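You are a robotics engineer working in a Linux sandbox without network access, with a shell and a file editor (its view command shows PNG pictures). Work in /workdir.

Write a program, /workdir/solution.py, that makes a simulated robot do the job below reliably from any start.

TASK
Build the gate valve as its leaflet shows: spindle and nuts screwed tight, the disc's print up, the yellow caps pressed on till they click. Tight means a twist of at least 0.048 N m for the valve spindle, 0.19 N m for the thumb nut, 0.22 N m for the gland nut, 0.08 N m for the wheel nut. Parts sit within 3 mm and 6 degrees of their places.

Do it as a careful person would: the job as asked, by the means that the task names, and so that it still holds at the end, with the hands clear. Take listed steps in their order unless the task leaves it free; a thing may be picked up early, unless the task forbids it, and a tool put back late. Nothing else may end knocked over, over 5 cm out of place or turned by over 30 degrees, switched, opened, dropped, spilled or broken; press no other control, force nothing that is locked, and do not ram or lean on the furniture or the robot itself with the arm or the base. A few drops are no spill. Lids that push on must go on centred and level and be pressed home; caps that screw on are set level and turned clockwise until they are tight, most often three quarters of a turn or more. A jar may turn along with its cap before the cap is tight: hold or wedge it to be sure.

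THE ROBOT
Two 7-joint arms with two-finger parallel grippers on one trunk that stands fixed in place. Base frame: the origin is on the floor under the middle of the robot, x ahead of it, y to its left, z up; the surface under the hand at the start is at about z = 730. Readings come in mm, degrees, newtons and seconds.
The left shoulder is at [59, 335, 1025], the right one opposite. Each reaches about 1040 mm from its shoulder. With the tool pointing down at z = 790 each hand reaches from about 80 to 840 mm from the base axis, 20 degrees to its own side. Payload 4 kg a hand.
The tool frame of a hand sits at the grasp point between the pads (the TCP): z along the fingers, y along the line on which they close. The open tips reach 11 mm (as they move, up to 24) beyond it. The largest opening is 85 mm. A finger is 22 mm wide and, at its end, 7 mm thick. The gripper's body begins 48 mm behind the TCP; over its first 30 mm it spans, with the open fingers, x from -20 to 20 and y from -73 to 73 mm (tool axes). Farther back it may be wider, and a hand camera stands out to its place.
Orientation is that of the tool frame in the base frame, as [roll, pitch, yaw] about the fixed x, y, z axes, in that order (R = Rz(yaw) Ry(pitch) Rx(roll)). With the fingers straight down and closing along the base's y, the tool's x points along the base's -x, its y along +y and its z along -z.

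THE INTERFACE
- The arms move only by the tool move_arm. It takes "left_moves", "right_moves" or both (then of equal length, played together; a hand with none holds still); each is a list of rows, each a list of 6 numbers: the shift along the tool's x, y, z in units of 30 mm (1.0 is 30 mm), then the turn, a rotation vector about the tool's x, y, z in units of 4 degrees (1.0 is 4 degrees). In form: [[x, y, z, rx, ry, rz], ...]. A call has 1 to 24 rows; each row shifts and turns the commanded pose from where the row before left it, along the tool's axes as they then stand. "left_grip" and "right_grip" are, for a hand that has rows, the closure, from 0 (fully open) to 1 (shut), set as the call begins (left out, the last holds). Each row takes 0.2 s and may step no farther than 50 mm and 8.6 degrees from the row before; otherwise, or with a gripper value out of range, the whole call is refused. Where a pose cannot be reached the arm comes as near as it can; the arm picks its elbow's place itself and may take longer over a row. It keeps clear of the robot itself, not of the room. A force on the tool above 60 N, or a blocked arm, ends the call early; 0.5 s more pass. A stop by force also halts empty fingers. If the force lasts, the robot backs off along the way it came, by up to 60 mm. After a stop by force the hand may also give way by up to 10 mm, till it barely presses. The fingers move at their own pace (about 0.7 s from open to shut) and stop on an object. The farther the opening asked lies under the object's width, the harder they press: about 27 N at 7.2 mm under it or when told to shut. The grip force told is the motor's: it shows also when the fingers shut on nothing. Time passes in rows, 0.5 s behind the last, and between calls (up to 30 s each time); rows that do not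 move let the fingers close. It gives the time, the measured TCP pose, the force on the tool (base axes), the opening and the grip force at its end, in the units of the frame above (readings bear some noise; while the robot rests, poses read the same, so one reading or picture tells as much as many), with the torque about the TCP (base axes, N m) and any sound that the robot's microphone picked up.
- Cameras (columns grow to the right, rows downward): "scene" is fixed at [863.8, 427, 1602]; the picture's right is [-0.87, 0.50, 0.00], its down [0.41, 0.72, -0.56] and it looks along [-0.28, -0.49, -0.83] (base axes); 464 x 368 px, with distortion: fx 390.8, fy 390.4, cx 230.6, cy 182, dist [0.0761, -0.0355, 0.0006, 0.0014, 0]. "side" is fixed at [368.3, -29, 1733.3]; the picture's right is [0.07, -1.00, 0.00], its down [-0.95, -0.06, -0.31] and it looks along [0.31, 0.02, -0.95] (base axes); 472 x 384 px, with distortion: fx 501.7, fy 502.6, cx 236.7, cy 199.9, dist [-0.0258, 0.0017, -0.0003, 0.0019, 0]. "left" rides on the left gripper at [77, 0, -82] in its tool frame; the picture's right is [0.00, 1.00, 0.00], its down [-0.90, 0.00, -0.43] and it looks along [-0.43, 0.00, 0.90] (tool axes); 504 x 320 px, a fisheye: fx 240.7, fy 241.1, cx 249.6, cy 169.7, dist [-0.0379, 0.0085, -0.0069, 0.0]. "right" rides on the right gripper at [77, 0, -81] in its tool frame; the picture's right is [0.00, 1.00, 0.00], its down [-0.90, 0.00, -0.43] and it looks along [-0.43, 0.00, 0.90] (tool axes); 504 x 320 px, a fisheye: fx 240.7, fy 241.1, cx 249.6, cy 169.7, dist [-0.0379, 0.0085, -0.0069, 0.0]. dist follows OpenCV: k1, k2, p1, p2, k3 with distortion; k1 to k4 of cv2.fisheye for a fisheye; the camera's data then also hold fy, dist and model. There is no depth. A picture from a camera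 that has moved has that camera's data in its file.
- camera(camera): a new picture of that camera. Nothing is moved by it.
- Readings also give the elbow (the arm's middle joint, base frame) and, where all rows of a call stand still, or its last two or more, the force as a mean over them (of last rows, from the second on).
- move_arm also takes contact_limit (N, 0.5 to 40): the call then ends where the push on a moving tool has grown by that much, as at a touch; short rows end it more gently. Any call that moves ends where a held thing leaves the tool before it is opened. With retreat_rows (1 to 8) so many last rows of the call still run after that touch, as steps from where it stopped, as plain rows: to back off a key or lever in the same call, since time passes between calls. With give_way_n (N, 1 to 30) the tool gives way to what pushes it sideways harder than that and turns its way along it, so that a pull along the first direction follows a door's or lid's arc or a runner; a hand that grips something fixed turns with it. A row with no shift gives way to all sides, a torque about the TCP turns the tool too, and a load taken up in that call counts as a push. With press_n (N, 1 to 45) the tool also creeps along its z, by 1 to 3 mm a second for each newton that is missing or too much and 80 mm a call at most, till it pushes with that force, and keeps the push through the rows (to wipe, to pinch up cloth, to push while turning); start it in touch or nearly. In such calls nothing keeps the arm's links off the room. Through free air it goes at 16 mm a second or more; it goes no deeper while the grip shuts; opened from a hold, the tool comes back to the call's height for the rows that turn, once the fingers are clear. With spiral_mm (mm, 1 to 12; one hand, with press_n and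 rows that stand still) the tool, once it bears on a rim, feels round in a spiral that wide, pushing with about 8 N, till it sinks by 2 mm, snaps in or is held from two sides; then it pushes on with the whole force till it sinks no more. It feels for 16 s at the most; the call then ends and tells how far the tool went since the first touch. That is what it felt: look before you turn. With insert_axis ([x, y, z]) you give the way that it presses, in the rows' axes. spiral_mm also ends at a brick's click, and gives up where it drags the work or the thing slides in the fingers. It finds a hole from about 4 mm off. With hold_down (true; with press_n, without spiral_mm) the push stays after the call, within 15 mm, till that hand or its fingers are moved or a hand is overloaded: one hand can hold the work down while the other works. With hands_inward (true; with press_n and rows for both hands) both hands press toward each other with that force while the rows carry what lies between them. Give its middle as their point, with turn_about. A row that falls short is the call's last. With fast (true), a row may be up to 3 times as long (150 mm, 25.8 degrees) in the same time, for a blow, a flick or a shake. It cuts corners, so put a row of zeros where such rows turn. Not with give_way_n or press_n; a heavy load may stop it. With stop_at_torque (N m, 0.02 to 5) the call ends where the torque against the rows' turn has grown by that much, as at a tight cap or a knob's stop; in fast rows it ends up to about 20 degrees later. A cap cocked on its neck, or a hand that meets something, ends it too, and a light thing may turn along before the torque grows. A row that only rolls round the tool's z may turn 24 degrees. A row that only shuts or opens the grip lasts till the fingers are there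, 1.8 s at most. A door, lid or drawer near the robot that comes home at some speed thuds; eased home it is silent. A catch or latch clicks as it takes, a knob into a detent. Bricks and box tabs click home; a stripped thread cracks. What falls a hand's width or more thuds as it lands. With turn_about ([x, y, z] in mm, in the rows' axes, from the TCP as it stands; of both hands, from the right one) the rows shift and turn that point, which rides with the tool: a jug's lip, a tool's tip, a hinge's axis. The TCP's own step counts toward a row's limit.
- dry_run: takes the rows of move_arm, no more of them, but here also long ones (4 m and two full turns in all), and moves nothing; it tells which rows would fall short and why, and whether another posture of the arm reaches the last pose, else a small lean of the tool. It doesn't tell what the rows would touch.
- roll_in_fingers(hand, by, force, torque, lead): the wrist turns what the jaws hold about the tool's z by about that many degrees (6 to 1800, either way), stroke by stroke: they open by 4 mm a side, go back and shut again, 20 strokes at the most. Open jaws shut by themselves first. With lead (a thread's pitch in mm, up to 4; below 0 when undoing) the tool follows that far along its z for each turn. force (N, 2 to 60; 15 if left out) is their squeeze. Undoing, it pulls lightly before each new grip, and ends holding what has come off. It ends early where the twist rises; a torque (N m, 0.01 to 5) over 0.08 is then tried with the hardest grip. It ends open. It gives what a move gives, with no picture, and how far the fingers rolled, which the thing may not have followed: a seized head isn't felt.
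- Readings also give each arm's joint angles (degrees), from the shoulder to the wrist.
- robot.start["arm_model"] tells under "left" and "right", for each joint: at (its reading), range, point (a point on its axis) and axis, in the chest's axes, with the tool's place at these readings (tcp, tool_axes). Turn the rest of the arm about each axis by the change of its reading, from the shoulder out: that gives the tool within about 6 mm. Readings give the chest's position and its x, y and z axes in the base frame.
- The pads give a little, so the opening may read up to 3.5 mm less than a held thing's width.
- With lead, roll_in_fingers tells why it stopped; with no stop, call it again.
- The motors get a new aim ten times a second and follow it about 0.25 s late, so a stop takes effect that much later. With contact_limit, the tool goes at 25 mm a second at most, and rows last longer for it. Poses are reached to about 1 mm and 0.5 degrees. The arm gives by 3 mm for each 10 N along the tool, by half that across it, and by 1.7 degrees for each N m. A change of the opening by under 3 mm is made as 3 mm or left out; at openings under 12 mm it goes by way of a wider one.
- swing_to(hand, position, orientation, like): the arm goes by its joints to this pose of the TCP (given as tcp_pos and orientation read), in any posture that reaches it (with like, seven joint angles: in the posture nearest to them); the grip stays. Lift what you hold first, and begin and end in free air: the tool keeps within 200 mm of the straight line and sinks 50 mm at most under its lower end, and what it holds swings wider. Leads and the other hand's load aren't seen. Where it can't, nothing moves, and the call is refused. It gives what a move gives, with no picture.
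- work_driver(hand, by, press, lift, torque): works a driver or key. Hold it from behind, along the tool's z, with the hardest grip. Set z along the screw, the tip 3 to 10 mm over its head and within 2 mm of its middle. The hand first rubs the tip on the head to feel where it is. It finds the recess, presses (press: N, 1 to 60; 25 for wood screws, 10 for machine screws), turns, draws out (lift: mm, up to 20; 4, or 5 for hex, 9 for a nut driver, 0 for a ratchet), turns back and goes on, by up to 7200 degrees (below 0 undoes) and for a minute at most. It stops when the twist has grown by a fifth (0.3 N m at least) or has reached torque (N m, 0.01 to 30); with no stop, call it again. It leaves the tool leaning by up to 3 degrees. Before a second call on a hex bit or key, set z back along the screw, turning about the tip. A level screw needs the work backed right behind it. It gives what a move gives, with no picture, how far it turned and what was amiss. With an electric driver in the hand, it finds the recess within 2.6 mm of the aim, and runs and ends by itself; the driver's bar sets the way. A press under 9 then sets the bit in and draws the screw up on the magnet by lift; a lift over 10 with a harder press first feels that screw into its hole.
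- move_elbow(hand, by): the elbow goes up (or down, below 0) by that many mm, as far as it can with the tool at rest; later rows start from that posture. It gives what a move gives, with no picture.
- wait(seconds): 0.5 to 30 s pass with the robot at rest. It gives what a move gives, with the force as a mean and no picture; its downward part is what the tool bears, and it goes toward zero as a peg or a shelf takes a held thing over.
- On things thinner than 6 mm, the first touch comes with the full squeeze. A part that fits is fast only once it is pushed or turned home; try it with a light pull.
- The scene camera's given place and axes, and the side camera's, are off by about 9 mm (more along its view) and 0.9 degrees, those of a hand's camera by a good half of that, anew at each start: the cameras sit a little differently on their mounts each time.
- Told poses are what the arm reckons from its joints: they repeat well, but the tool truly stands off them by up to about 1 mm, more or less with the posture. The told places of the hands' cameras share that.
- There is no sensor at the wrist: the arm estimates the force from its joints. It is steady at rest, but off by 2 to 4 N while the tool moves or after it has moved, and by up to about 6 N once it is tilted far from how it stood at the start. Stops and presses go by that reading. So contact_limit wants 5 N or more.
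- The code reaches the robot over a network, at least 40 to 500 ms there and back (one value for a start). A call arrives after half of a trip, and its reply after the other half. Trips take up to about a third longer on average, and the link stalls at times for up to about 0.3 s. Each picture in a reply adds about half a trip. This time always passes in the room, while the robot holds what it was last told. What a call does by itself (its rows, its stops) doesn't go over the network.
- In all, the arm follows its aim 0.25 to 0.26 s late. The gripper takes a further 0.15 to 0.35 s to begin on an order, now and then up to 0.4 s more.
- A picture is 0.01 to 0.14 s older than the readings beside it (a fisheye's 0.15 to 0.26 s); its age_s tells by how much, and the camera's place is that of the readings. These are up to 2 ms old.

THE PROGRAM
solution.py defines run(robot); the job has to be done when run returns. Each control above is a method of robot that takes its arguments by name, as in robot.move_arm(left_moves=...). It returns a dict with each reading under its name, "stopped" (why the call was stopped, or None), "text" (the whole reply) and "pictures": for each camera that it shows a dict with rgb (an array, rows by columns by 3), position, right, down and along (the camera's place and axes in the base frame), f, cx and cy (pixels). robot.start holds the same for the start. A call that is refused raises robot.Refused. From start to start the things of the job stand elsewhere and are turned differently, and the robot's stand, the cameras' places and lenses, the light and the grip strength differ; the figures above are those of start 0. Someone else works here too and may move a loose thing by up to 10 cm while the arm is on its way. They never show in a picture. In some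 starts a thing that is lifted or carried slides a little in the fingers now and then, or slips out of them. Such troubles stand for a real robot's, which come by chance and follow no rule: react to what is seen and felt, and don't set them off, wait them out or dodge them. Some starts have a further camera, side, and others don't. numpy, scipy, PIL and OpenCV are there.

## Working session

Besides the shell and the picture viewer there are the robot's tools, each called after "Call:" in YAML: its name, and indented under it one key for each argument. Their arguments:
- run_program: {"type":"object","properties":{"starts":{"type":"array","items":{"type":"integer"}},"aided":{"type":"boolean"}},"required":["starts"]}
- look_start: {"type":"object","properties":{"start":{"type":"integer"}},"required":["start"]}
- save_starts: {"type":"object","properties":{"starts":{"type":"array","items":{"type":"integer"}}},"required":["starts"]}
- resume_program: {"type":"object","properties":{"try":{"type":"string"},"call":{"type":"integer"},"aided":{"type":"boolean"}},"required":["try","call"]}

Start 0 reads:
time_s: 0.0
left_tcp_pos: [429.7, 164.8, 1086.4]
left_orientation: [180.0, 0.0, -179.9]
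left_force: [0.0, 0.0, 0.0]
left_torque: [0.0, 0.0, 0.0]
left_gripper_width: 85.1
left_gripper_force: 0.1
left_joint angles: [-10.0, 18.3, -47.4, 83.3, 13.5, 84.2, 142.6]
left_elbow: [184.0, 360.2, 1426.0]
right_tcp_pos: [485.5, -243.8, 1056.0]
right_orientation: [180.0, 0.0, 180.0]
right_force: [0.0, 0.0, 0.0]
right_torque: [0.0, 0.0, 0.0]
right_gripper_width: 85.1
right_gripper_force: 0.0
right_joint angles: [-29.0, 31.3, -67.9, 82.3, 28.9, 85.4, 141.9]
right_elbow: [242.1, -442.0, 1386.9]
chest position: [0.0, 0.2, 1024.9]
chest axes: [[1.0, -0.0002, 0.0], [0.0002, 1.0, 0.0], [0.0, 0.0, 1.0]]
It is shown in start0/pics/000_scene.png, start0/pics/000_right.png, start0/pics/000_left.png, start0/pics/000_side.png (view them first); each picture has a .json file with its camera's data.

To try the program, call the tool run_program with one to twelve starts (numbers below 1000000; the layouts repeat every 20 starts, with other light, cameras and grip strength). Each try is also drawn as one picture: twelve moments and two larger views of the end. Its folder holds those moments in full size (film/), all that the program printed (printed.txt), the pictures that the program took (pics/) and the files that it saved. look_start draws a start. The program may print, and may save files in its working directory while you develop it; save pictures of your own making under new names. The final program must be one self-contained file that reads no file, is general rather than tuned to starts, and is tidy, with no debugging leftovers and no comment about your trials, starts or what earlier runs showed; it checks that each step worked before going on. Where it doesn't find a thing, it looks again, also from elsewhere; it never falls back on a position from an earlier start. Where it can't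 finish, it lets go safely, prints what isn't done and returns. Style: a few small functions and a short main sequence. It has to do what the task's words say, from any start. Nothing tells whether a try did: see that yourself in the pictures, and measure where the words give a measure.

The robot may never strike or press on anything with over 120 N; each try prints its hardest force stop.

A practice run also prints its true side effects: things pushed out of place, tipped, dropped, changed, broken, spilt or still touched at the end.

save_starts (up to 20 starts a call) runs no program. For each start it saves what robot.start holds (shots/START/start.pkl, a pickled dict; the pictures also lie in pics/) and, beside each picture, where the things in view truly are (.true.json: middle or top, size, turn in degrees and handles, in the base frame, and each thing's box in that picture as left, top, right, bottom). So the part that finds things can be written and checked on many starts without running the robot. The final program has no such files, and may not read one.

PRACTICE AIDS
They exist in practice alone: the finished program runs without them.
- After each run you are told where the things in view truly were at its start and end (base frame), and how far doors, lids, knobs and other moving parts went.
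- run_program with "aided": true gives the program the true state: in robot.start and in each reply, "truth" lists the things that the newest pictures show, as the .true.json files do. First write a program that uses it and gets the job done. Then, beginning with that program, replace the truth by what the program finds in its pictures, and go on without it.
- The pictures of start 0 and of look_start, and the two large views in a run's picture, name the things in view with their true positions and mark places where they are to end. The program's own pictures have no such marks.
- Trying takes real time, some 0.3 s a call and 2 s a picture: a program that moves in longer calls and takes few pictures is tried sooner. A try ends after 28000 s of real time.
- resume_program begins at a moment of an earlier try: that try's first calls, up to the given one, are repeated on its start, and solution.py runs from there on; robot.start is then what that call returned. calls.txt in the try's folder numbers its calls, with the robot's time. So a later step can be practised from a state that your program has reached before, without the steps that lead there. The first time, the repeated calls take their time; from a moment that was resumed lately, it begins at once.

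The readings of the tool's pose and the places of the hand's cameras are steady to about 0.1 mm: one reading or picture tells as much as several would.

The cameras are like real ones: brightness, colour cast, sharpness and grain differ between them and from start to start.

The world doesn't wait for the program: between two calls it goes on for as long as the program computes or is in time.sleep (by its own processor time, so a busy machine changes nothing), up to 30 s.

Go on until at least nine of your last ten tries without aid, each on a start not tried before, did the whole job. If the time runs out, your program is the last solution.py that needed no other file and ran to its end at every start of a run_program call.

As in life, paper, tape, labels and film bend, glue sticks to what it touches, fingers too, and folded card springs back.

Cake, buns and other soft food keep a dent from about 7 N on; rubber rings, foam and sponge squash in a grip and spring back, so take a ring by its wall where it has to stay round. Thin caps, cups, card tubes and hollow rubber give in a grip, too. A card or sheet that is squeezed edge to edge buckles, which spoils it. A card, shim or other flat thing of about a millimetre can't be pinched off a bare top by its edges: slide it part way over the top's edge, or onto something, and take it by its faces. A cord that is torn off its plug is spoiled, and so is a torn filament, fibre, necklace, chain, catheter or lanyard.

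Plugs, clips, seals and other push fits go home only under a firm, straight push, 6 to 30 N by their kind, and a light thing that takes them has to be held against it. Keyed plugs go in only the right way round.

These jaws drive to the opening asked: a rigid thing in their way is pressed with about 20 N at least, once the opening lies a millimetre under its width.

```bash
cd /workdir; ls -laR . | head -50; nproc; free -g; python3 -c "import numpy, scipy, cv2, PIL, sys; print(sys.version, numpy.__version__, scipy.__version__, cv2.__version__, PIL.__version__)"; pip list 2>/dev/null
```

```text
.:
total 16
drwxr-xr-x  4 agent agent 4096 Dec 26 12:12 .
drwxr-xr-x 22 root  root  4096 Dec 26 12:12 ..
drwxr-xr-x  2 agent agent 4096 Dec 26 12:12 pics
drwxr-xr-x  3 agent agent 4096 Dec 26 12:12 start0

./pics:
total 8
drwxr-xr-x 2 agent agent 4096 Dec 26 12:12 .
drwxr-xr-x 4 agent agent 4096 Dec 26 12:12 ..

./start0:
total 12
drwxr-xr-x 3 agent agent 4096 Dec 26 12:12 .
drwxr-xr-x 4 agent agent 4096 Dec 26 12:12 ..
drwxr-xr-x 2 agent agent 4096 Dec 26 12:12 pics

./start0/pics:
total 1080
drwxr-xr-x 2 agent agent   4096 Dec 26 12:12 .
drwxr-xr-x 3 agent agent   4096 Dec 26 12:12 ..
-rw-r--r-- 1 agent agent    266 Jan  1  1970 000_left.json
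-rw-r--r-- 1 agent agent 248123 Jan  1  1970 000_left.png
-rw-r--r-- 1 agent agent    267 Jan  1  1970 000_right.json
-rw-r--r-- 1 agent agent 230404 Jan  1  1970 000_right.png
-rw-r--r-- 1 agent agent    268 Jan  1  1970 000_scene.json
-rw-r--r-- 1 agent agent 282843 Jan  1  1970 000_scene.png
-rw-r--r-- 1 agent agent    274 Jan  1  1970 000_side.json
-rw-r--r-- 1 agent agent 308621 Jan  1  1970 000_side.png
2
               total        used        free      shared  buff/cache   available
Mem:               3           0           3           0           0           3
Swap:              0           0           0
3.13.15 (main, Aug  5 2026, 12:25:43) [GCC 15.3.0] 2.3.5 1.16.1 4.12.0 12.3.0
```

View /workdir/start0/pics/000_scene.png

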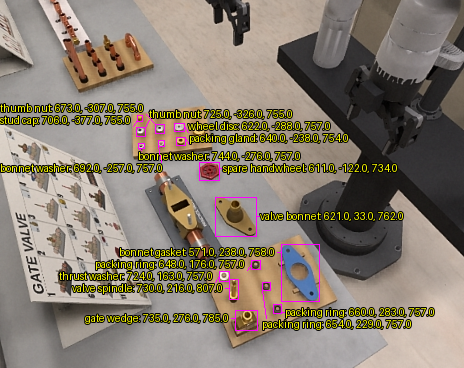

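View /workdir/start0/pics/000_right.png

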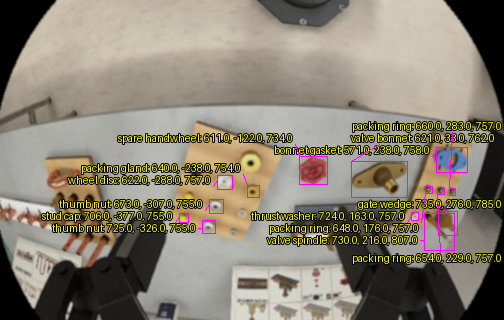

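View /workdir/start0/pics/000_left.png

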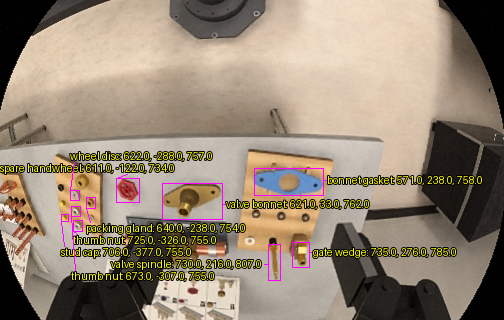

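View /workdir/start0/pics/000_side.png

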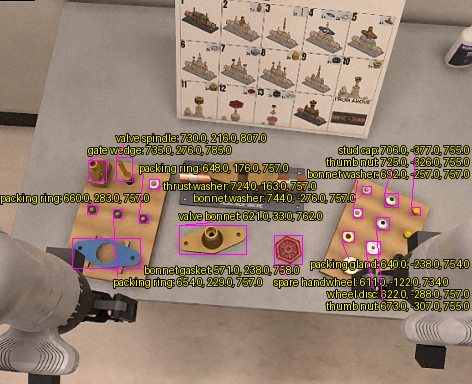

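Call:
save_starts:
  starts: [0,1,2,3,4,5,6,7,8,9,10,11,12,13,14,15,16,17,18,19]

```text
shots/0: start.pkl, pics/000_scene.true.json, pics/000_right.true.json, pics/000_left.true.json, pics/000_side.true.json
shots/1: start.pkl, pics/000_scene.true.json, pics/000_right.true.json, pics/000_left.true.json, pics/000_side.true.json
shots/2: start.pkl, pics/000_scene.true.json, pics/000_right.true.json, pics/000_left.true.json, pics/000_side.true.json
shots/3: start.pkl, pics/000_scene.true.json, pics/000_right.true.json, pics/000_left.true.json, pics/000_side.true.json
shots/4: start.pkl, pics/000_scene.true.json, pics/000_right.true.json, pics/000_left.true.json, pics/000_side.true.json
shots/5: start.pkl, pics/000_scene.true.json, pics/000_right.true.json, pics/000_left.true.json, pics/000_side.true.json
shots/6: start.pkl, pics/000_scene.true.json, pics/000_right.true.json, pics/000_left.true.json, pics/000_side.true.json
shots/7: start.pkl, pics/000_scene.true.json, pics/000_right.true.json, pics/000_left.true.json, pics/000_side.true.json
shots/8: start.pkl, pics/000_scene.true.json, pics/000_right.true.json, pics/000_left.true.json, pics/000_side.true.json
shots/9: start.pkl, pics/000_scene.true.json, pics/000_right.true.json, pics/000_left.true.json, pics/000_side.true.json
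shots/10: start.pkl, pics/000_scene.true.json, pics/000_right.true.json, pics/000_left.true.json, pics/000_side.true.json
shots/11: start.pkl, pics/000_scene.true.json, pics/000_right.true.json, pics/000_left.true.json, pics/000_side.true.json
shots/12: start.pkl, pics/000_scene.true.json, pics/000_right.true.json, pics/000_left.true.json, pics/000_side.true.json
shots/13: start.pkl, pics/000_scene.true.json, pics/000_right.true.json, pics/000_left.true.json, pics/000_side.true.json
shots/14: start.pkl, pics/000_scene.true.json, pics/000_right.true.json, pics/000_left.true.json, pics/000_side.true.json
shots/15: start.pkl, pics/000_scene.true.json, pics/000_right.true.json, pics/000_left.true.json, pics/000_side.true.json
shots/16: start.pkl, pics/000_scene.true.json, pics/000_right.true.json, pics/000_left.true.json, pics/000_side.true.json
shots/17: start.pkl, pics/000_scene.true.json, pics/000_right.true.json, pics/000_left.true.json, pics/000_side.true.json
shots/18: start.pkl, pics/000_scene.true.json, pics/000_right.true.json, pics/000_left.true.json, pics/000_side.true.json
shots/19: start.pkl, pics/000_scene.true.json, pics/000_right.true.json, pics/000_left.true.json, pics/000_side.true.json
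```

```bash
cd /workdir; cat start0/pics/*.json; ls -R shots | head -40
```

```text
{"position": [352.3, 165.1, 1167.6], "right": [-0.0028, 1.0, -0.0006], "down": [0.9023, 0.0028, 0.431], "along": [0.431, 0.0007, -0.9023], "f": 240.7, "cx": 249.6, "cy": 169.7, "fy": 241.1, "dist": [-0.0379, 0.0085, -0.0069, 0.0], "model": "fisheye", "age_s": 0.234}{"position": [407.9, -244.1, 1136.7], "right": [-0.0007, 1.0, -0.0004], "down": [0.9027, 0.0007, 0.4303], "along": [0.4303, -0.0, -0.9027], "f": 240.7, "cx": 249.6, "cy": 169.7, "fy": 241.1, "dist": [-0.0379, 0.0085, -0.0069, 0.0], "model": "fisheye", "age_s": 0.245}{"position": [863.8, 427.0, 1602.0], "right": [-0.866, 0.5, 0.0], "down": [0.4129, 0.7151, -0.564], "along": [-0.282, -0.4885, -0.8258], "f": 390.8, "cx": 230.6, "cy": 182.0, "fy": 390.4, "dist": [0.0761, -0.0355, 0.0006, 0.0014, 0], "model": "radial", "age_s": 0.029}{"position": [368.3, -29.0, 1733.3], "right": [0.0661, -0.9978, 0.0], "down": [-0.9471, -0.0627, -0.3148], "along": [0.3141, 0.0208, -0.9492], "f": 501.7, "cx": 236.7, "cy": 199.9, "fy": 502.6, "dist": [-0.0258, 0.0017, -0.0003, 0.0019, 0], "model": "radial", "age_s": 0.02}shots:
0
1
10
11
12
13
14
15
16
17
18
19
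2
3
4
5
6
7
8
9

shots/0:
pics
start.pkl

shots/0/pics:
000_left.json
000_left.png
000_left.true.json
000_right.json
000_right.png
000_right.true.json
000_scene.json
000_scene.png
000_scene.true.json
000_side.json
000_side.png
000_side.true.json
```

```bash
cd /workdir; cat shots/0/pics/000_side.true.json; echo; cat shots/0/pics/000_scene.true.json; echo; python3 -c "
import pickle
d=pickle.load(open('shots/0/start.pkl','rb'))
for k,v in d.items():
    if k=='pictures':
        for c,p in v.items(): print(c,{a:(b.shape if hasattr(b,'shape') and a=='rgb' else b) for a,b in p.items()})
    else: print(k,repr(v))
"
```

```text
{"time_s": 0.0, "things": [{"name": "gate wedge", "centre": [735.0, 276.0, 785.0], "size": [19.0, 40.0, 74.0], "yaw": -96.0, "tilt": 2, "foot_top_z": [747.0, 823.0], "box": [88, 160, 106, 181]}, {"name": "thrust washer", "centre": [724.0, 163.0, 757.0], "size": [22.0, 22.0, 3.0], "yaw": -96.0, "tilt": 0, "foot_top_z": [756.0, 759.0], "box": [149, 179, 159, 189]}, {"name": "bonnet gasket", "centre": [571.0, 238.0, 758.0], "size": [138.0, 58.0, 3.0], "yaw": -96.0, "tilt": 0, "foot_top_z": [757.0, 760.0], "box": [72, 238, 140, 268]}, {"name": "valve bonnet", "centre": [621.0, 33.0, 762.0], "size": [138.0, 58.0, 65.0], "yaw": -76.0, "tilt": 0, "foot_top_z": [730.0, 795.0], "box": [179, 225, 246, 254]}, {"name": "bonnet washer", "centre": [744.0, -276.0, 757.0], "size": [18.0, 18.0, 2.0], "yaw": -110.0, "tilt": 0, "foot_top_z": [756.0, 758.0], "box": [362, 186, 371, 194]}, {"name": "bonnet washer", "centre": [692.0, -257.0, 757.0], "size": [18.0, 18.0, 2.0], "yaw": -110.0, "tilt": 0, "foot_top_z": [756.0, 758.0], "box": [353, 208, 362, 218]}, {"name": "packing ring", "centre": [660.0, 283.0, 757.0], "size": [18.0, 18.0, 6.0], "yaw": -96.0, "tilt": 0, "foot_top_z":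 [754.0, 760.0], "box": [87, 205, 96, 214]}, {"name": "packing ring", "centre": [654.0, 229.0, 757.0], "size": [18.0, 18.0, 6.0], "yaw": -96.0, "tilt": 0, "foot_top_z": [754.0, 760.0], "box": [113, 209, 122, 218]}, {"name": "packing ring", "centre": [648.0, 176.0, 757.0], "size": [18.0, 18.0, 6.0], "yaw": -96.0, "tilt": 0, "foot_top_z": [754.0, 760.0], "box": [139, 214, 148, 223]}, {"name": "packing gland", "centre": [640.0, -238.0, 754.0], "size": [23.0, 23.0, 13.0], "yaw": -110.0, "tilt": 0, "foot_top_z": [748.0, 761.0], "box": [342, 231, 354, 242]}, {"name": "spare handwheel", "centre": [611.0, -122.0, 734.0], "size": [58.0, 52.0, 9.0], "yaw": -49.0, "tilt": 0, "foot_top_z": [730.0, 739.0], "box": [274, 235, 302, 264]}, {"name": "wheel disc", "centre": [622.0, -288.0, 757.0], "size": [28.0, 28.0, 2.0], "yaw": -110.0, "tilt": 0, "foot_top_z": [756.0, 758.0], "box": [366, 241, 380, 254]}, {"name": "valve spindle", "centre": [730.0, 216.0, 807.0], "size": [18.0, 18.0, 118.0], "yaw": -96.0, "tilt": 0, "foot_top_z": [748.0, 866.0], "box": [116, 157, 132, 181]}, {"name": "thumb nut", "centre": [725.0, -326.0, 755.0], "size": [25.0, 25.0, 14.0], "yaw": -110.0, "tilt": 0, "foot_top_z": [748.0, 762.0], "box": [384, 193, 398, 207]}, {"name": "stud cap", "centre": [706.0, -377.0, 755.0], "size": [15.0, 15.0, 15.0], "yaw": -110.0, "tilt": 0, "foot_top_z": [748.0, 763.0], "box": [411, 207, 420, 215]}, {"name": "thumb nut", "centre": [673.0, -307.0, 755.0], "size": [25.0, 25.0, 14.0], "yaw": -110.0, "tilt": 0, "foot_top_z": [748.0, 762.0], "box": [376, 217, 389, 230]}]}
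{"time_s": 0.0, "things": [{"name": "gate wedge", "centre": [735.0, 276.0, 785.0], "size": [19.0, 40.0, 74.0], "yaw": -96.0, "tilt": 2, "foot_top_z": [747.0, 823.0], "box": [235, 310, 257, 330]}, {"name": "thrust washer", "centre": [724.0, 163.0, 757.0], "size": [22.0, 22.0, 3.0], "yaw": -96.0, "tilt": 0, "foot_top_z": [756.0, 759.0], "box": [219, 271, 229, 281]}, {"name": "bonnet gasket", "centre": [571.0, 238.0, 758.0], "size": [138.0, 58.0, 3.0], "yaw": -96.0, "tilt": 0, "foot_top_z": [757.0, 760.0], "box": [281, 244, 319, 301]}, {"name": "valve bonnet", "centre": [621.0, 33.0, 762.0], "size": [138.0, 58.0, 65.0], "yaw": -76.0, "tilt": 0, "foot_top_z": [730.0, 795.0], "box": [215, 197, 256, 236]}, {"name": "bonnet washer", "centre": [744.0, -276.0, 757.0], "size": [18.0, 18.0, 2.0], "yaw": -110.0, "tilt": 0, "foot_top_z": [756.0, 758.0], "box": [138, 143, 144, 148]}, {"name": "bonnet washer", "centre": [692.0, -257.0, 757.0], "size": [18.0, 18.0, 2.0], "yaw": -110.0, "tilt": 0, "foot_top_z": [756.0, 758.0], "box": [158, 140, 164, 146]}, {"name": "packing ring", "centre": [660.0, 283.0, 757.0], "size": [18.0, 18.0, 6.0], "yaw": -96.0, "tilt": 0, "foot_top_z": [754.0, 760.0], "box": [273, 304, 281, 313]}, {"name": "packing ring", "centre": [654.0, 229.0, 757.0], "size": [18.0, 18.0, 6.0], "yaw": -96.0, "tilt": 0, "foot_top_z": [754.0, 760.0], "box": [262, 282, 270, 290]}, {"name": "packing ring", "centre": [648.0, 176.0, 757.0], "size": [18.0, 18.0, 6.0], "yaw": -96.0, "tilt": 0, "foot_top_z": [754.0, 760.0], "box": [251, 260, 260, 269]}, {"name": "packing gland", "centre": [640.0, -238.0, 754.0], "size": [23.0, 23.0, 13.0], "yaw": -110.0, "tilt": 0, "foot_top_z": [748.0, 761.0], "box": [176, 137, 185, 145]}, {"name": "spare handwheel", "centre": [611.0, -122.0, 734.0],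 "size": [58.0, 52.0, 9.0], "yaw": -49.0, "tilt": 0, "foot_top_z": [730.0, 739.0], "box": [199, 162, 219, 180]}, {"name": "wheel disc", "centre": [622.0, -288.0, 757.0], "size": [28.0, 28.0, 2.0], "yaw": -110.0, "tilt": 0, "foot_top_z": [756.0, 758.0], "box": [174, 123, 184, 131]}, {"name": "valve spindle", "centre": [730.0, 216.0, 807.0], "size": [18.0, 18.0, 118.0], "yaw": -96.0, "tilt": 0, "foot_top_z": [748.0, 866.0], "box": [229, 279, 238, 299]}, {"name": "thumb nut", "centre": [725.0, -326.0, 755.0], "size": [25.0, 25.0, 14.0], "yaw": -110.0, "tilt": 0, "foot_top_z": [748.0, 762.0], "box": [136, 127, 145, 136]}, {"name": "stud cap", "centre": [706.0, -377.0, 755.0], "size": [15.0, 15.0, 15.0], "yaw": -110.0, "tilt": 0, "foot_top_z": [748.0, 763.0], "box": [137, 115, 142, 121]}, {"name": "thumb nut", "centre": [673.0, -307.0, 755.0], "size": [25.0, 25.0, 14.0], "yaw": -110.0, "tilt": 0, "foot_top_z": [748.0, 762.0], "box": [155, 124, 164, 133]}]}
stopped None
text 'time_s: 0.0\nleft_tcp_pos: [429.7, 164.8, 1086.4]\nleft_orientation: [180.0, 0.0, -179.9]\nleft_force: [0.0, 0.0, 0.0]\nleft_torque: [0.0, 0.0, 0.0]\nleft_gripper_width: 85.1\nleft_gripper_force: 0.1\nleft_joint angles: [-10.0, 18.3, -47.4, 83.3, 13.5, 84.2, 142.6]\nleft_elbow: [184.0, 360.2, 1426.0]\nright_tcp_pos: [485.5, -243.8, 1056.0]\nright_orientation: [180.0, 0.0, 180.0]\nright_force: [0.0, 0.0, 0.0]\nright_torque: [0.0, 0.0, 0.0]\nright_gripper_width: 85.1\nright_gripper_force: 0.0\nright_joint angles: [-29.0, 31.3, -67.9, 82.3, 28.9, 85.4, 141.9]\nright_elbow: [242.1, -442.0, 1386.9]\nchest position: [0.0, 0.2, 1024.9]\nchest axes: [[1.0, -0.0002, 0.0], [0.0002, 1.0, 0.0], [0.0, 0.0, 1.0]]'
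time_s 0.0
left_tcp_pos [429.7, 164.8, 1086.4]
left_orientation [180.0, 0.0, -179.9]
left_force [0.0, 0.0, 0.0]
left_torque [0.0, 0.0, 0.0]
left_gripper_width 85.1
left_gripper_force 0.1
left_joint angles [-10.0, 18.3, -47.4, 83.3, 13.5, 84.2, 142.6]
left_elbow [184.0, 360.2, 1426.0]
right_tcp_pos [485.5, -243.8, 1056.0]
right_orientation [180.0, 0.0, 180.0]
right_force [0.0, 0.0, 0.0]
right_torque [0.0, 0.0, 0.0]
right_gripper_width 85.1
right_gripper_force 0.0
right_joint angles [-29.0, 31.3, -67.9, 82.3, 28.9, 85.4, 141.9]
right_elbow [242.1, -442.0, 1386.9]
chest position [0.0, 0.2, 1024.9]
chest axes [[1.0, -0.0002, 0.0], [0.0002, 1.0, 0.0], [0.0, 0.0, 1.0]]
scene {'position': array([ 863.8,  427. , 1602. ]), 'right': array([-0.866,  0.5  ,  0.   ]), 'down': array([ 0.4129,  0.7151, -0.564 ]), 'along': array([-0.282 , -0.4885, -0.8258]), 'f': 390.8, 'cx': 230.6, 'cy': 182.0, 'fy': 390.4, 'dist': array([ 0.0761, -0.0355,  0.0006,  0.0014,  0.    ]), 'model': 'radial', 'age_s': 0.029, 'rgb': (368, 464, 3)}
right {'position': array([ 407.9, -244.1, 1136.7]), 'right': array([-7.e-04,  1.e+00, -4.e-04]), 'down': array([9.027e-01, 7.000e-04, 4.303e-01]), 'along': array([ 0.4303, -0.    , -0.9027]), 'f': 240.7, 'cx': 249.6, 'cy': 169.7, 'fy': 241.1, 'dist': array([-0.0379,  0.0085, -0.0069,  0.    ]), 'model': 'fisheye', 'age_s': 0.245, 'rgb': (320, 504, 3)}
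left {'position': array([ 352.3,  165.1, 1167.6]), 'right': array([-2.8e-03,  1.0e+00, -6.0e-04]), 'down': array([0.9023, 0.0028, 0.431 ]), 'along': array([ 4.310e-01,  7.000e-04, -9.023e-01]), 'f': 240.7, 'cx': 249.6, 'cy': 169.7, 'fy': 241.1, 'dist': array([-0.0379,  0.0085, -0.0069,  0.    ]), 'model': 'fisheye', 'age_s': 0.234, 'rgb': (320, 504, 3)}
side {'position': array([ 368.3,  -29. , 1733.3]), 'right': array([ 0.0661, -0.9978,  0.    ]), 'down': array([-0.9471, -0.0627, -0.3148]), 'along': array([ 0.3141,  0.0208, -0.9492]), 'f': 501.7, 'cx': 236.7, 'cy': 199.9, 'fy': 502.6, 'dist': array([-0.0258,  0.0017, -0.0003,  0.0019,  0.    ]), 'model': 'radial', 'age_s': 0.02, 'rgb': (384, 472, 3)}
arm_model {'left': {'at': [-10.03, 18.3, -47.42, 83.26, 13.45, 84.25, 142.63], 'range': [[-175.0, 175.0], [-126.0, 126.0], [-175.0, 175.0], [2.0, 145.0], [-175.0, 175.0], [-117.0, 117.0], [-175.0, 175.0]], 'point': [[60.0, 330.0, -128.4], [59.1, 335.3, 0.0], [123.0, 353.1, 199.7], [184.4, 359.6, 401.0], [345.8, 228.9, 381.7], [429.6, 165.0, 371.1], [429.6, 164.8, 203.7]], 'axis': [[0.0, 0.0, -1.0], [-0.1742, 0.9847, 0.0], [0.3091, 0.0547, 0.9495], [0.5706, 0.788, -0.2312], [0.7918, -0.6026, -0.0996], [0.6056, 0.7957, 0.0003], [0.0007, -0.0002, -1.0]], 'slides': [False, False, False, False, False, False, False], 'tcp': [429.7, 164.8, 61.6], 'tool_axes': [[-1.0, -0.0017, -0.0007], [-0.0017, 1.0, -0.0002], [0.0007, -0.0002, -1.0]]}, 'right': {'at': [-29.01, 31.31, -67.87, 82.34, 28.89, 85.4, 141.91], 'range': [[-175.0, 175.0], [-126.0, 126.0], [-175.0, 175.0], [2.0, 145.0], [-175.0, 175.0], [-117.0, 117.0], [-175.0, 175.0]], 'point': [[60.0, -330.0, -128.4], [57.4, -334.7, 0.0], [149.9, -393.3, 179.8], [242.3, -441.7, 362.6], [402.6, -309.1, 348.9], [485.6, -243.8, 340.5], [485.5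, -243.7, 173.0]], 'axis': [[0.0, 0.0, 1.0], [0.4849, 0.8746, 0.0], [-0.4544, 0.2519, -0.8544], [-0.5095, 0.7133, 0.4813], [-0.7848, -0.6146, 0.0801], [-0.6166, 0.7873, -0.0003], [-0.0002, 0.0002, 1.0]], 'slides': [False, False, False, False, False, False, False], 'tcp': [485.6, -243.8, 31.0], 'tool_axes': [[-1.0, 0.0003, -0.0002], [0.0003, 1.0, -0.0002], [0.0002, -0.0002, -1.0]]}}
```

```bash
cd /workdir; mkdir -p tools view; cat > tools/zoom.py <<'EOF'
import sys
from PIL import Image
# zoom.py in out scale [l t r b]
im=Image.open(sys.argv[1]).convert('RGB'); s=float(sys.argv[3])
if len(sys.argv)>4: im=im.crop(tuple(int(a) for a in sys.argv[4:8]))
im.resize((int(im.width*s),int(im.height*s)),Image.LANCZOS).save(sys.argv[2])
EOF
python3 - <<'EOF'
import pickle
from PIL import Image
d=pickle.load(open('/workdir/shots/0/start.pkl','rb'))
for c in ['side','scene','left','right']:
    im=Image.fromarray(d[c]['rgb']); im.resize((im.width*3,im.height*3),Image.LANCZOS).save(f'/workdir/view/s0_{c}.png')
EOF
```

```text
Traceback (most recent call last):
  File "<stdin>", line 5, in <module>
KeyError: 'side'
```

View /workdir/view/s0_side.png

```text
The path /workdir/view/s0_side.png does not exist. Please provide a valid path.
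```

View /workdir/view/s0_scene.png

```text
The path /workdir/view/s0_scene.png does not exist. Please provide a valid path.
```

Call:
look_start:
  start: 1

```text
time_s: 0.0
left_tcp_pos: [427.8, 168.9, 1122.4]
left_orientation: [-180.0, 0.0, -180.0]
left_force: [0.0, 0.0, 0.0]
left_torque: [0.0, 0.0, 0.0]
left_gripper_width: 85.2
left_gripper_force: 0.1
left_joint angles: [1.0, 14.2, -30.3, 78.1, 7.1, 89.5, 149.4]
left_elbow: [160.0, 335.0, 1433.2]
right_tcp_pos: [442.3, -126.3, 1070.1]
right_orientation: [-180.0, 0.0, 180.0]
right_force: [0.0, 0.0, 0.0]
right_torque: [0.0, 0.0, 0.0]
right_gripper_width: 85.2
right_gripper_force: 0.0
right_joint angles: [1.9, 21.1, -38.4, 80.8, 13.0, 82.6, 139.9]
right_elbow: [207.9, -332.0, 1418.9]
chest position: [0.0, 0.1, 1024.8]
chest axes: [[1.0, 0.0, 0.0], [0.0, 1.0, 0.0], [0.0, 0.0, 1.0]]
pictures: runs/002_start1/pics/000_scene.png, runs/002_start1/pics/000_right.png, runs/002_start1/pics/000_left.png, runs/002_start1/pics/000_side.png
```

```bash
cd /workdir; python3 - <<'EOF'
import pickle
from PIL import Image
for s in range(20):
    d=pickle.load(open(f'/workdir/shots/{s}/start.pkl','rb'))
    print(s, {k:(v['rgb'].shape, v['f'], v['position'].round(), v['model']) for k,v in d['pictures'].items()}, d['left_tcp_pos'], d['right_tcp_pos'],d['chest position'])
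d=pickle.load(open('/workdir/shots/0/start.pkl','rb'))
for c in ['side','scene','left','right']:
    im=Image.fromarray(d['pictures'][c]['rgb']); im.resize((im.width*3,im.height*3),Image.LANCZOS).save(f'/workdir/view/s0_{c}.png')
EOF
```

```text
0 {'scene': ((368, 464, 3), 390.8, array([ 864.,  427., 1602.]), 'radial'), 'right': ((320, 504, 3), 240.7, array([ 408., -244., 1137.]), 'fisheye'), 'left': ((320, 504, 3), 240.7, array([ 352.,  165., 1168.]), 'fisheye'), 'side': ((384, 472, 3), 501.7, array([ 368.,  -29., 1733.]), 'radial')} [429.7, 164.8, 1086.4] [485.5, -243.8, 1056.0] [0.0, 0.2, 1024.9]
1 {'scene': ((368, 464, 3), 396.0, array([ 685.,  204., 1729.]), 'radial'), 'right': ((320, 504, 3), 240.7, array([ 365., -125., 1151.]), 'fisheye'), 'left': ((320, 504, 3), 240.7, array([ 352.,  169., 1203.]), 'fisheye'), 'side': ((384, 472, 3), 395.2, array([ 560., -585., 1508.]), 'radial')} [427.8, 168.9, 1122.4] [442.3, -126.3, 1070.1] [0.0, 0.1, 1024.8]
2 {'scene': ((368, 464, 3), 372.8, array([ 621., -720., 1400.]), 'radial'), 'right': ((320, 504, 3), 240.7, array([ 437., -177., 1114.]), 'fisheye'), 'left': ((320, 504, 3), 240.7, array([ 406.,  248., 1139.]), 'fisheye'), 'side': ((384, 472, 3), 512.4, array([  560., -1341.,  1816.]), 'radial')} [483.3, 247.9, 1058.3] [514.1, -176.8, 1033.0] [-0.1, -0.0, 1024.7]
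3 {'scene': ((368, 464, 3), 359.4, array([ 638., -667., 1471.]), 'radial'), 'right': ((320, 504, 3), 240.7, array([ 417., -227., 1130.]), 'fisheye'), 'left': ((320, 504, 3), 240.7, array([ 348.,  177., 1208.]), 'fisheye'), 'side': ((384, 472, 3), 416.0, array([ 711.,  505., 1566.]), 'radial')} [424.1, 176.1, 1126.2] [494.3, -227.5, 1048.6] [0.0, 0.1, 1024.8]
4 {'scene': ((368, 464, 3), 392.9, array([ 364., -616., 1476.]), 'radial'), 'right': ((320, 504, 3), 240.7, array([ 336., -203., 1170.]), 'fisheye'), 'left': ((320, 504, 3), 240.7, array([ 356.,  152., 1202.]), 'fisheye'), 'side': ((384, 472, 3), 392.5, array([ 447.,  581., 1476.]), 'radial')} [433.6, 152.7, 1120.4] [412.6, -203.3, 1089.4] [0.1, 0.1, 1024.8]
5 {'scene': ((368, 464, 3), 364.1, array([ 455., -548., 1612.]), 'radial'), 'right': ((320, 504, 3), 240.7, array([ 401., -256., 1104.]), 'fisheye'), 'left': ((320, 504, 3), 240.7, array([ 359.,  149., 1130.]), 'fisheye'), 'side': ((384, 472, 3), 390.1, array([ 356.,  675., 1404.]), 'radial')} [435.2, 148.2, 1049.1] [479.0, -256.1, 1023.1] [0.1, 0.1, 1024.7]
6 {'scene': ((368, 464, 3), 360.7, array([ 489.,  480., 1603.]), 'radial'), 'right': ((320, 504, 3), 240.7, array([ 413., -235., 1117.]), 'fisheye'), 'left': ((320, 504, 3), 240.7, array([ 352.,  166., 1157.]), 'fisheye'), 'side': ((384, 472, 3), 510.4, array([ 589., -737., 1881.]), 'radial')} [428.8, 165.8, 1075.9] [490.0, -235.3, 1036.2] [-0.0, 0.0, 1024.9]
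7 {'scene': ((368, 464, 3), 404.5, array([ 301., -634., 1438.]), 'radial'), 'right': ((320, 504, 3), 240.7, array([ 353., -162., 1203.]), 'fisheye'), 'left': ((320, 504, 3), 240.7, array([ 343.,  188., 1156.]), 'fisheye'), 'side': ((384, 472, 3), 404.8, array([1056., -594., 1437.]), 'radial')} [419.1, 188.8, 1074.8] [430.0, -163.2, 1122.3] [-0.1, -0.1, 1024.8]
8 {'scene': ((368, 464, 3), 441.4, array([ 527.,  708., 1476.]), 'radial'), 'right': ((320, 504, 3), 240.7, array([ 243., -559., 1140.]), 'fisheye'), 'left': ((320, 504, 3), 240.7, array([ 348.,  176., 1200.]), 'fisheye'), 'side': ((384, 472, 3), 512.4, array([ 347., -306., 1866.]), 'radial')} [423.8, 176.8, 1118.4] [319.8, -559.8, 1059.1] [-0.2, 0.1, 1024.8]
9 {'scene': ((368, 464, 3), 416.7, array([ 413.,  394., 1600.]), 'radial'), 'right': ((320, 504, 3), 240.7, array([ 346., -178., 1207.]), 'fisheye'), 'left': ((320, 504, 3), 240.7, array([ 356.,  158., 1203.]), 'fisheye'), 'side': ((384, 472, 3), 438.1, array([ 272., -599., 1326.]), 'radial')} [432.7, 158.4, 1122.2] [423.4, -179.4, 1126.4] [-0.0, 0.1, 1025.0]
10 {'scene': ((368, 464, 3), 423.4, array([ 589.,  684., 1492.]), 'radial'), 'right': ((320, 504, 3), 240.7, array([ 360., -145., 1132.]), 'fisheye'), 'left': ((320, 504, 3), 240.7, array([ 319.,  233., 1195.]), 'fisheye'), 'side': ((384, 472, 3), 356.0, array([ 962., -538., 1492.]), 'radial')} [396.4, 233.4, 1113.1] [436.5, -144.4, 1050.9] [0.2, -0.2, 1024.8]
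11 {'scene': ((368, 464, 3), 400.4, array([ 341., -578., 1435.]), 'radial'), 'right': ((320, 504, 3), 240.7, array([ 342., -192., 1174.]), 'fisheye'), 'left': ((320, 504, 3), 240.7, array([ 413.,  234., 1121.]), 'fisheye'), 'side': ((384, 472, 3), 399.9, array([ 482.,  532., 1562.]), 'radial')} [490.2, 234.7, 1040.0] [418.2, -191.2, 1093.2] [0.1, -0.1, 1024.9]
12 {'scene': ((368, 464, 3), 373.8, array([ 552., -678., 1457.]), 'radial'), 'right': ((320, 504, 3), 240.7, array([ 357., -151., 1171.]), 'fisheye'), 'left': ((320, 504, 3), 240.7, array([ 331.,  212., 1178.]), 'fisheye'), 'side': ((384, 472, 3), 402.9, array([ 526.,  630., 1456.]), 'radial')} [408.2, 211.1, 1097.2] [434.8, -150.3, 1090.0] [-0.2, -0.2, 1025.0]
13 {'scene': ((368, 464, 3), 394.9, array([ 642., -764., 1330.]), 'radial'), 'right': ((320, 504, 3), 240.7, array([ 341., -192., 1192.]), 'fisheye'), 'left': ((320, 504, 3), 240.7, array([ 332.,  213., 1189.]), 'fisheye'), 'side': ((384, 472, 3), 512.4, array([ 381.,  -32., 1718.]), 'radial')} [407.9, 212.9, 1107.3] [417.8, -192.4, 1111.4] [0.1, 0.0, 1024.7]
14 {'scene': ((368, 464, 3), 382.2, array([ 576., -726., 1397.]), 'radial'), 'right': ((320, 504, 3), 240.7, array([ 418., -227., 1103.]), 'fisheye'), 'left': ((320, 504, 3), 240.7, array([ 333.,  207., 1210.]), 'fisheye'), 'side': ((384, 472, 3), 512.4, array([  29.,  760., 1552.]), 'radial')} [410.2, 206.8, 1128.1] [494.2, -226.3, 1025.4] [0.2, -0.0, 1024.7]
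15 {'scene': ((368, 464, 3), 489.6, array([  701., -1065.,  1526.]), 'radial'), 'right': ((320, 504, 3), 240.7, array([ 436., -182., 1108.]), 'fisheye'), 'left': ((320, 504, 3), 240.7, array([ 416.,  226., 1130.]), 'fisheye'), 'side': ((384, 472, 3), 380.8, array([ 502., -509., 1602.]), 'radial')} [493.8, 226.1, 1048.2] [512.7, -181.4, 1027.3] [0.1, -0.0, 1024.8]
16 {'scene': ((368, 464, 3), 413.4, array([ 319., -568., 1434.]), 'radial'), 'right': ((320, 504, 3), 240.7, array([ 366., -121., 1142.]), 'fisheye'), 'left': ((320, 504, 3), 240.7, array([ 347.,  179., 1171.]), 'fisheye'), 'side': ((384, 472, 3), 512.4, array([  -20., -1157.,  1765.]), 'radial')} [423.3, 179.0, 1089.5] [443.2, -121.7, 1061.6] [-0.1, 0.2, 1024.7]
17 {'scene': ((368, 464, 3), 402.6, array([ 491., -710., 1353.]), 'radial'), 'right': ((320, 504, 3), 240.7, array([ 435., -185., 1101.]), 'fisheye'), 'left': ((320, 504, 3), 240.7, array([ 333.,  208., 1178.]), 'fisheye'), 'side': ((384, 472, 3), 441.4, array([ 758.,  731., 1353.]), 'radial')} [409.3, 208.4, 1096.7] [510.3, -185.9, 1022.8] [-0.1, -0.1, 1024.8]
18 {'scene': ((368, 464, 3), 431.9, array([ 336.,  115., 1728.]), 'radial'), 'right': ((320, 504, 3), 240.7, array([ 428., -200., 1112.]), 'fisheye'), 'left': ((320, 504, 3), 240.7, array([ 322.,  229., 1204.]), 'fisheye'), 'side': ((384, 472, 3), 405.7, array([ 486., -514., 1606.]), 'radial')} [399.1, 228.5, 1123.4] [505.8, -199.3, 1031.2] [-0.1, 0.0, 1024.9]
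19 {'scene': ((368, 464, 3), 401.6, array([ 291., -604., 1397.]), 'radial'), 'right': ((320, 504, 3), 240.7, array([ 353., -165., 1206.]), 'fisheye'), 'left': ((320, 504, 3), 240.7, array([ 422.,  215., 1118.]), 'fisheye'), 'side': ((384, 472, 3), 405.1, array([1016., -485., 1523.]), 'radial')} [498.5, 215.7, 1036.4] [429.3, -165.1, 1125.0] [-0.0, -0.1, 1024.9]
```

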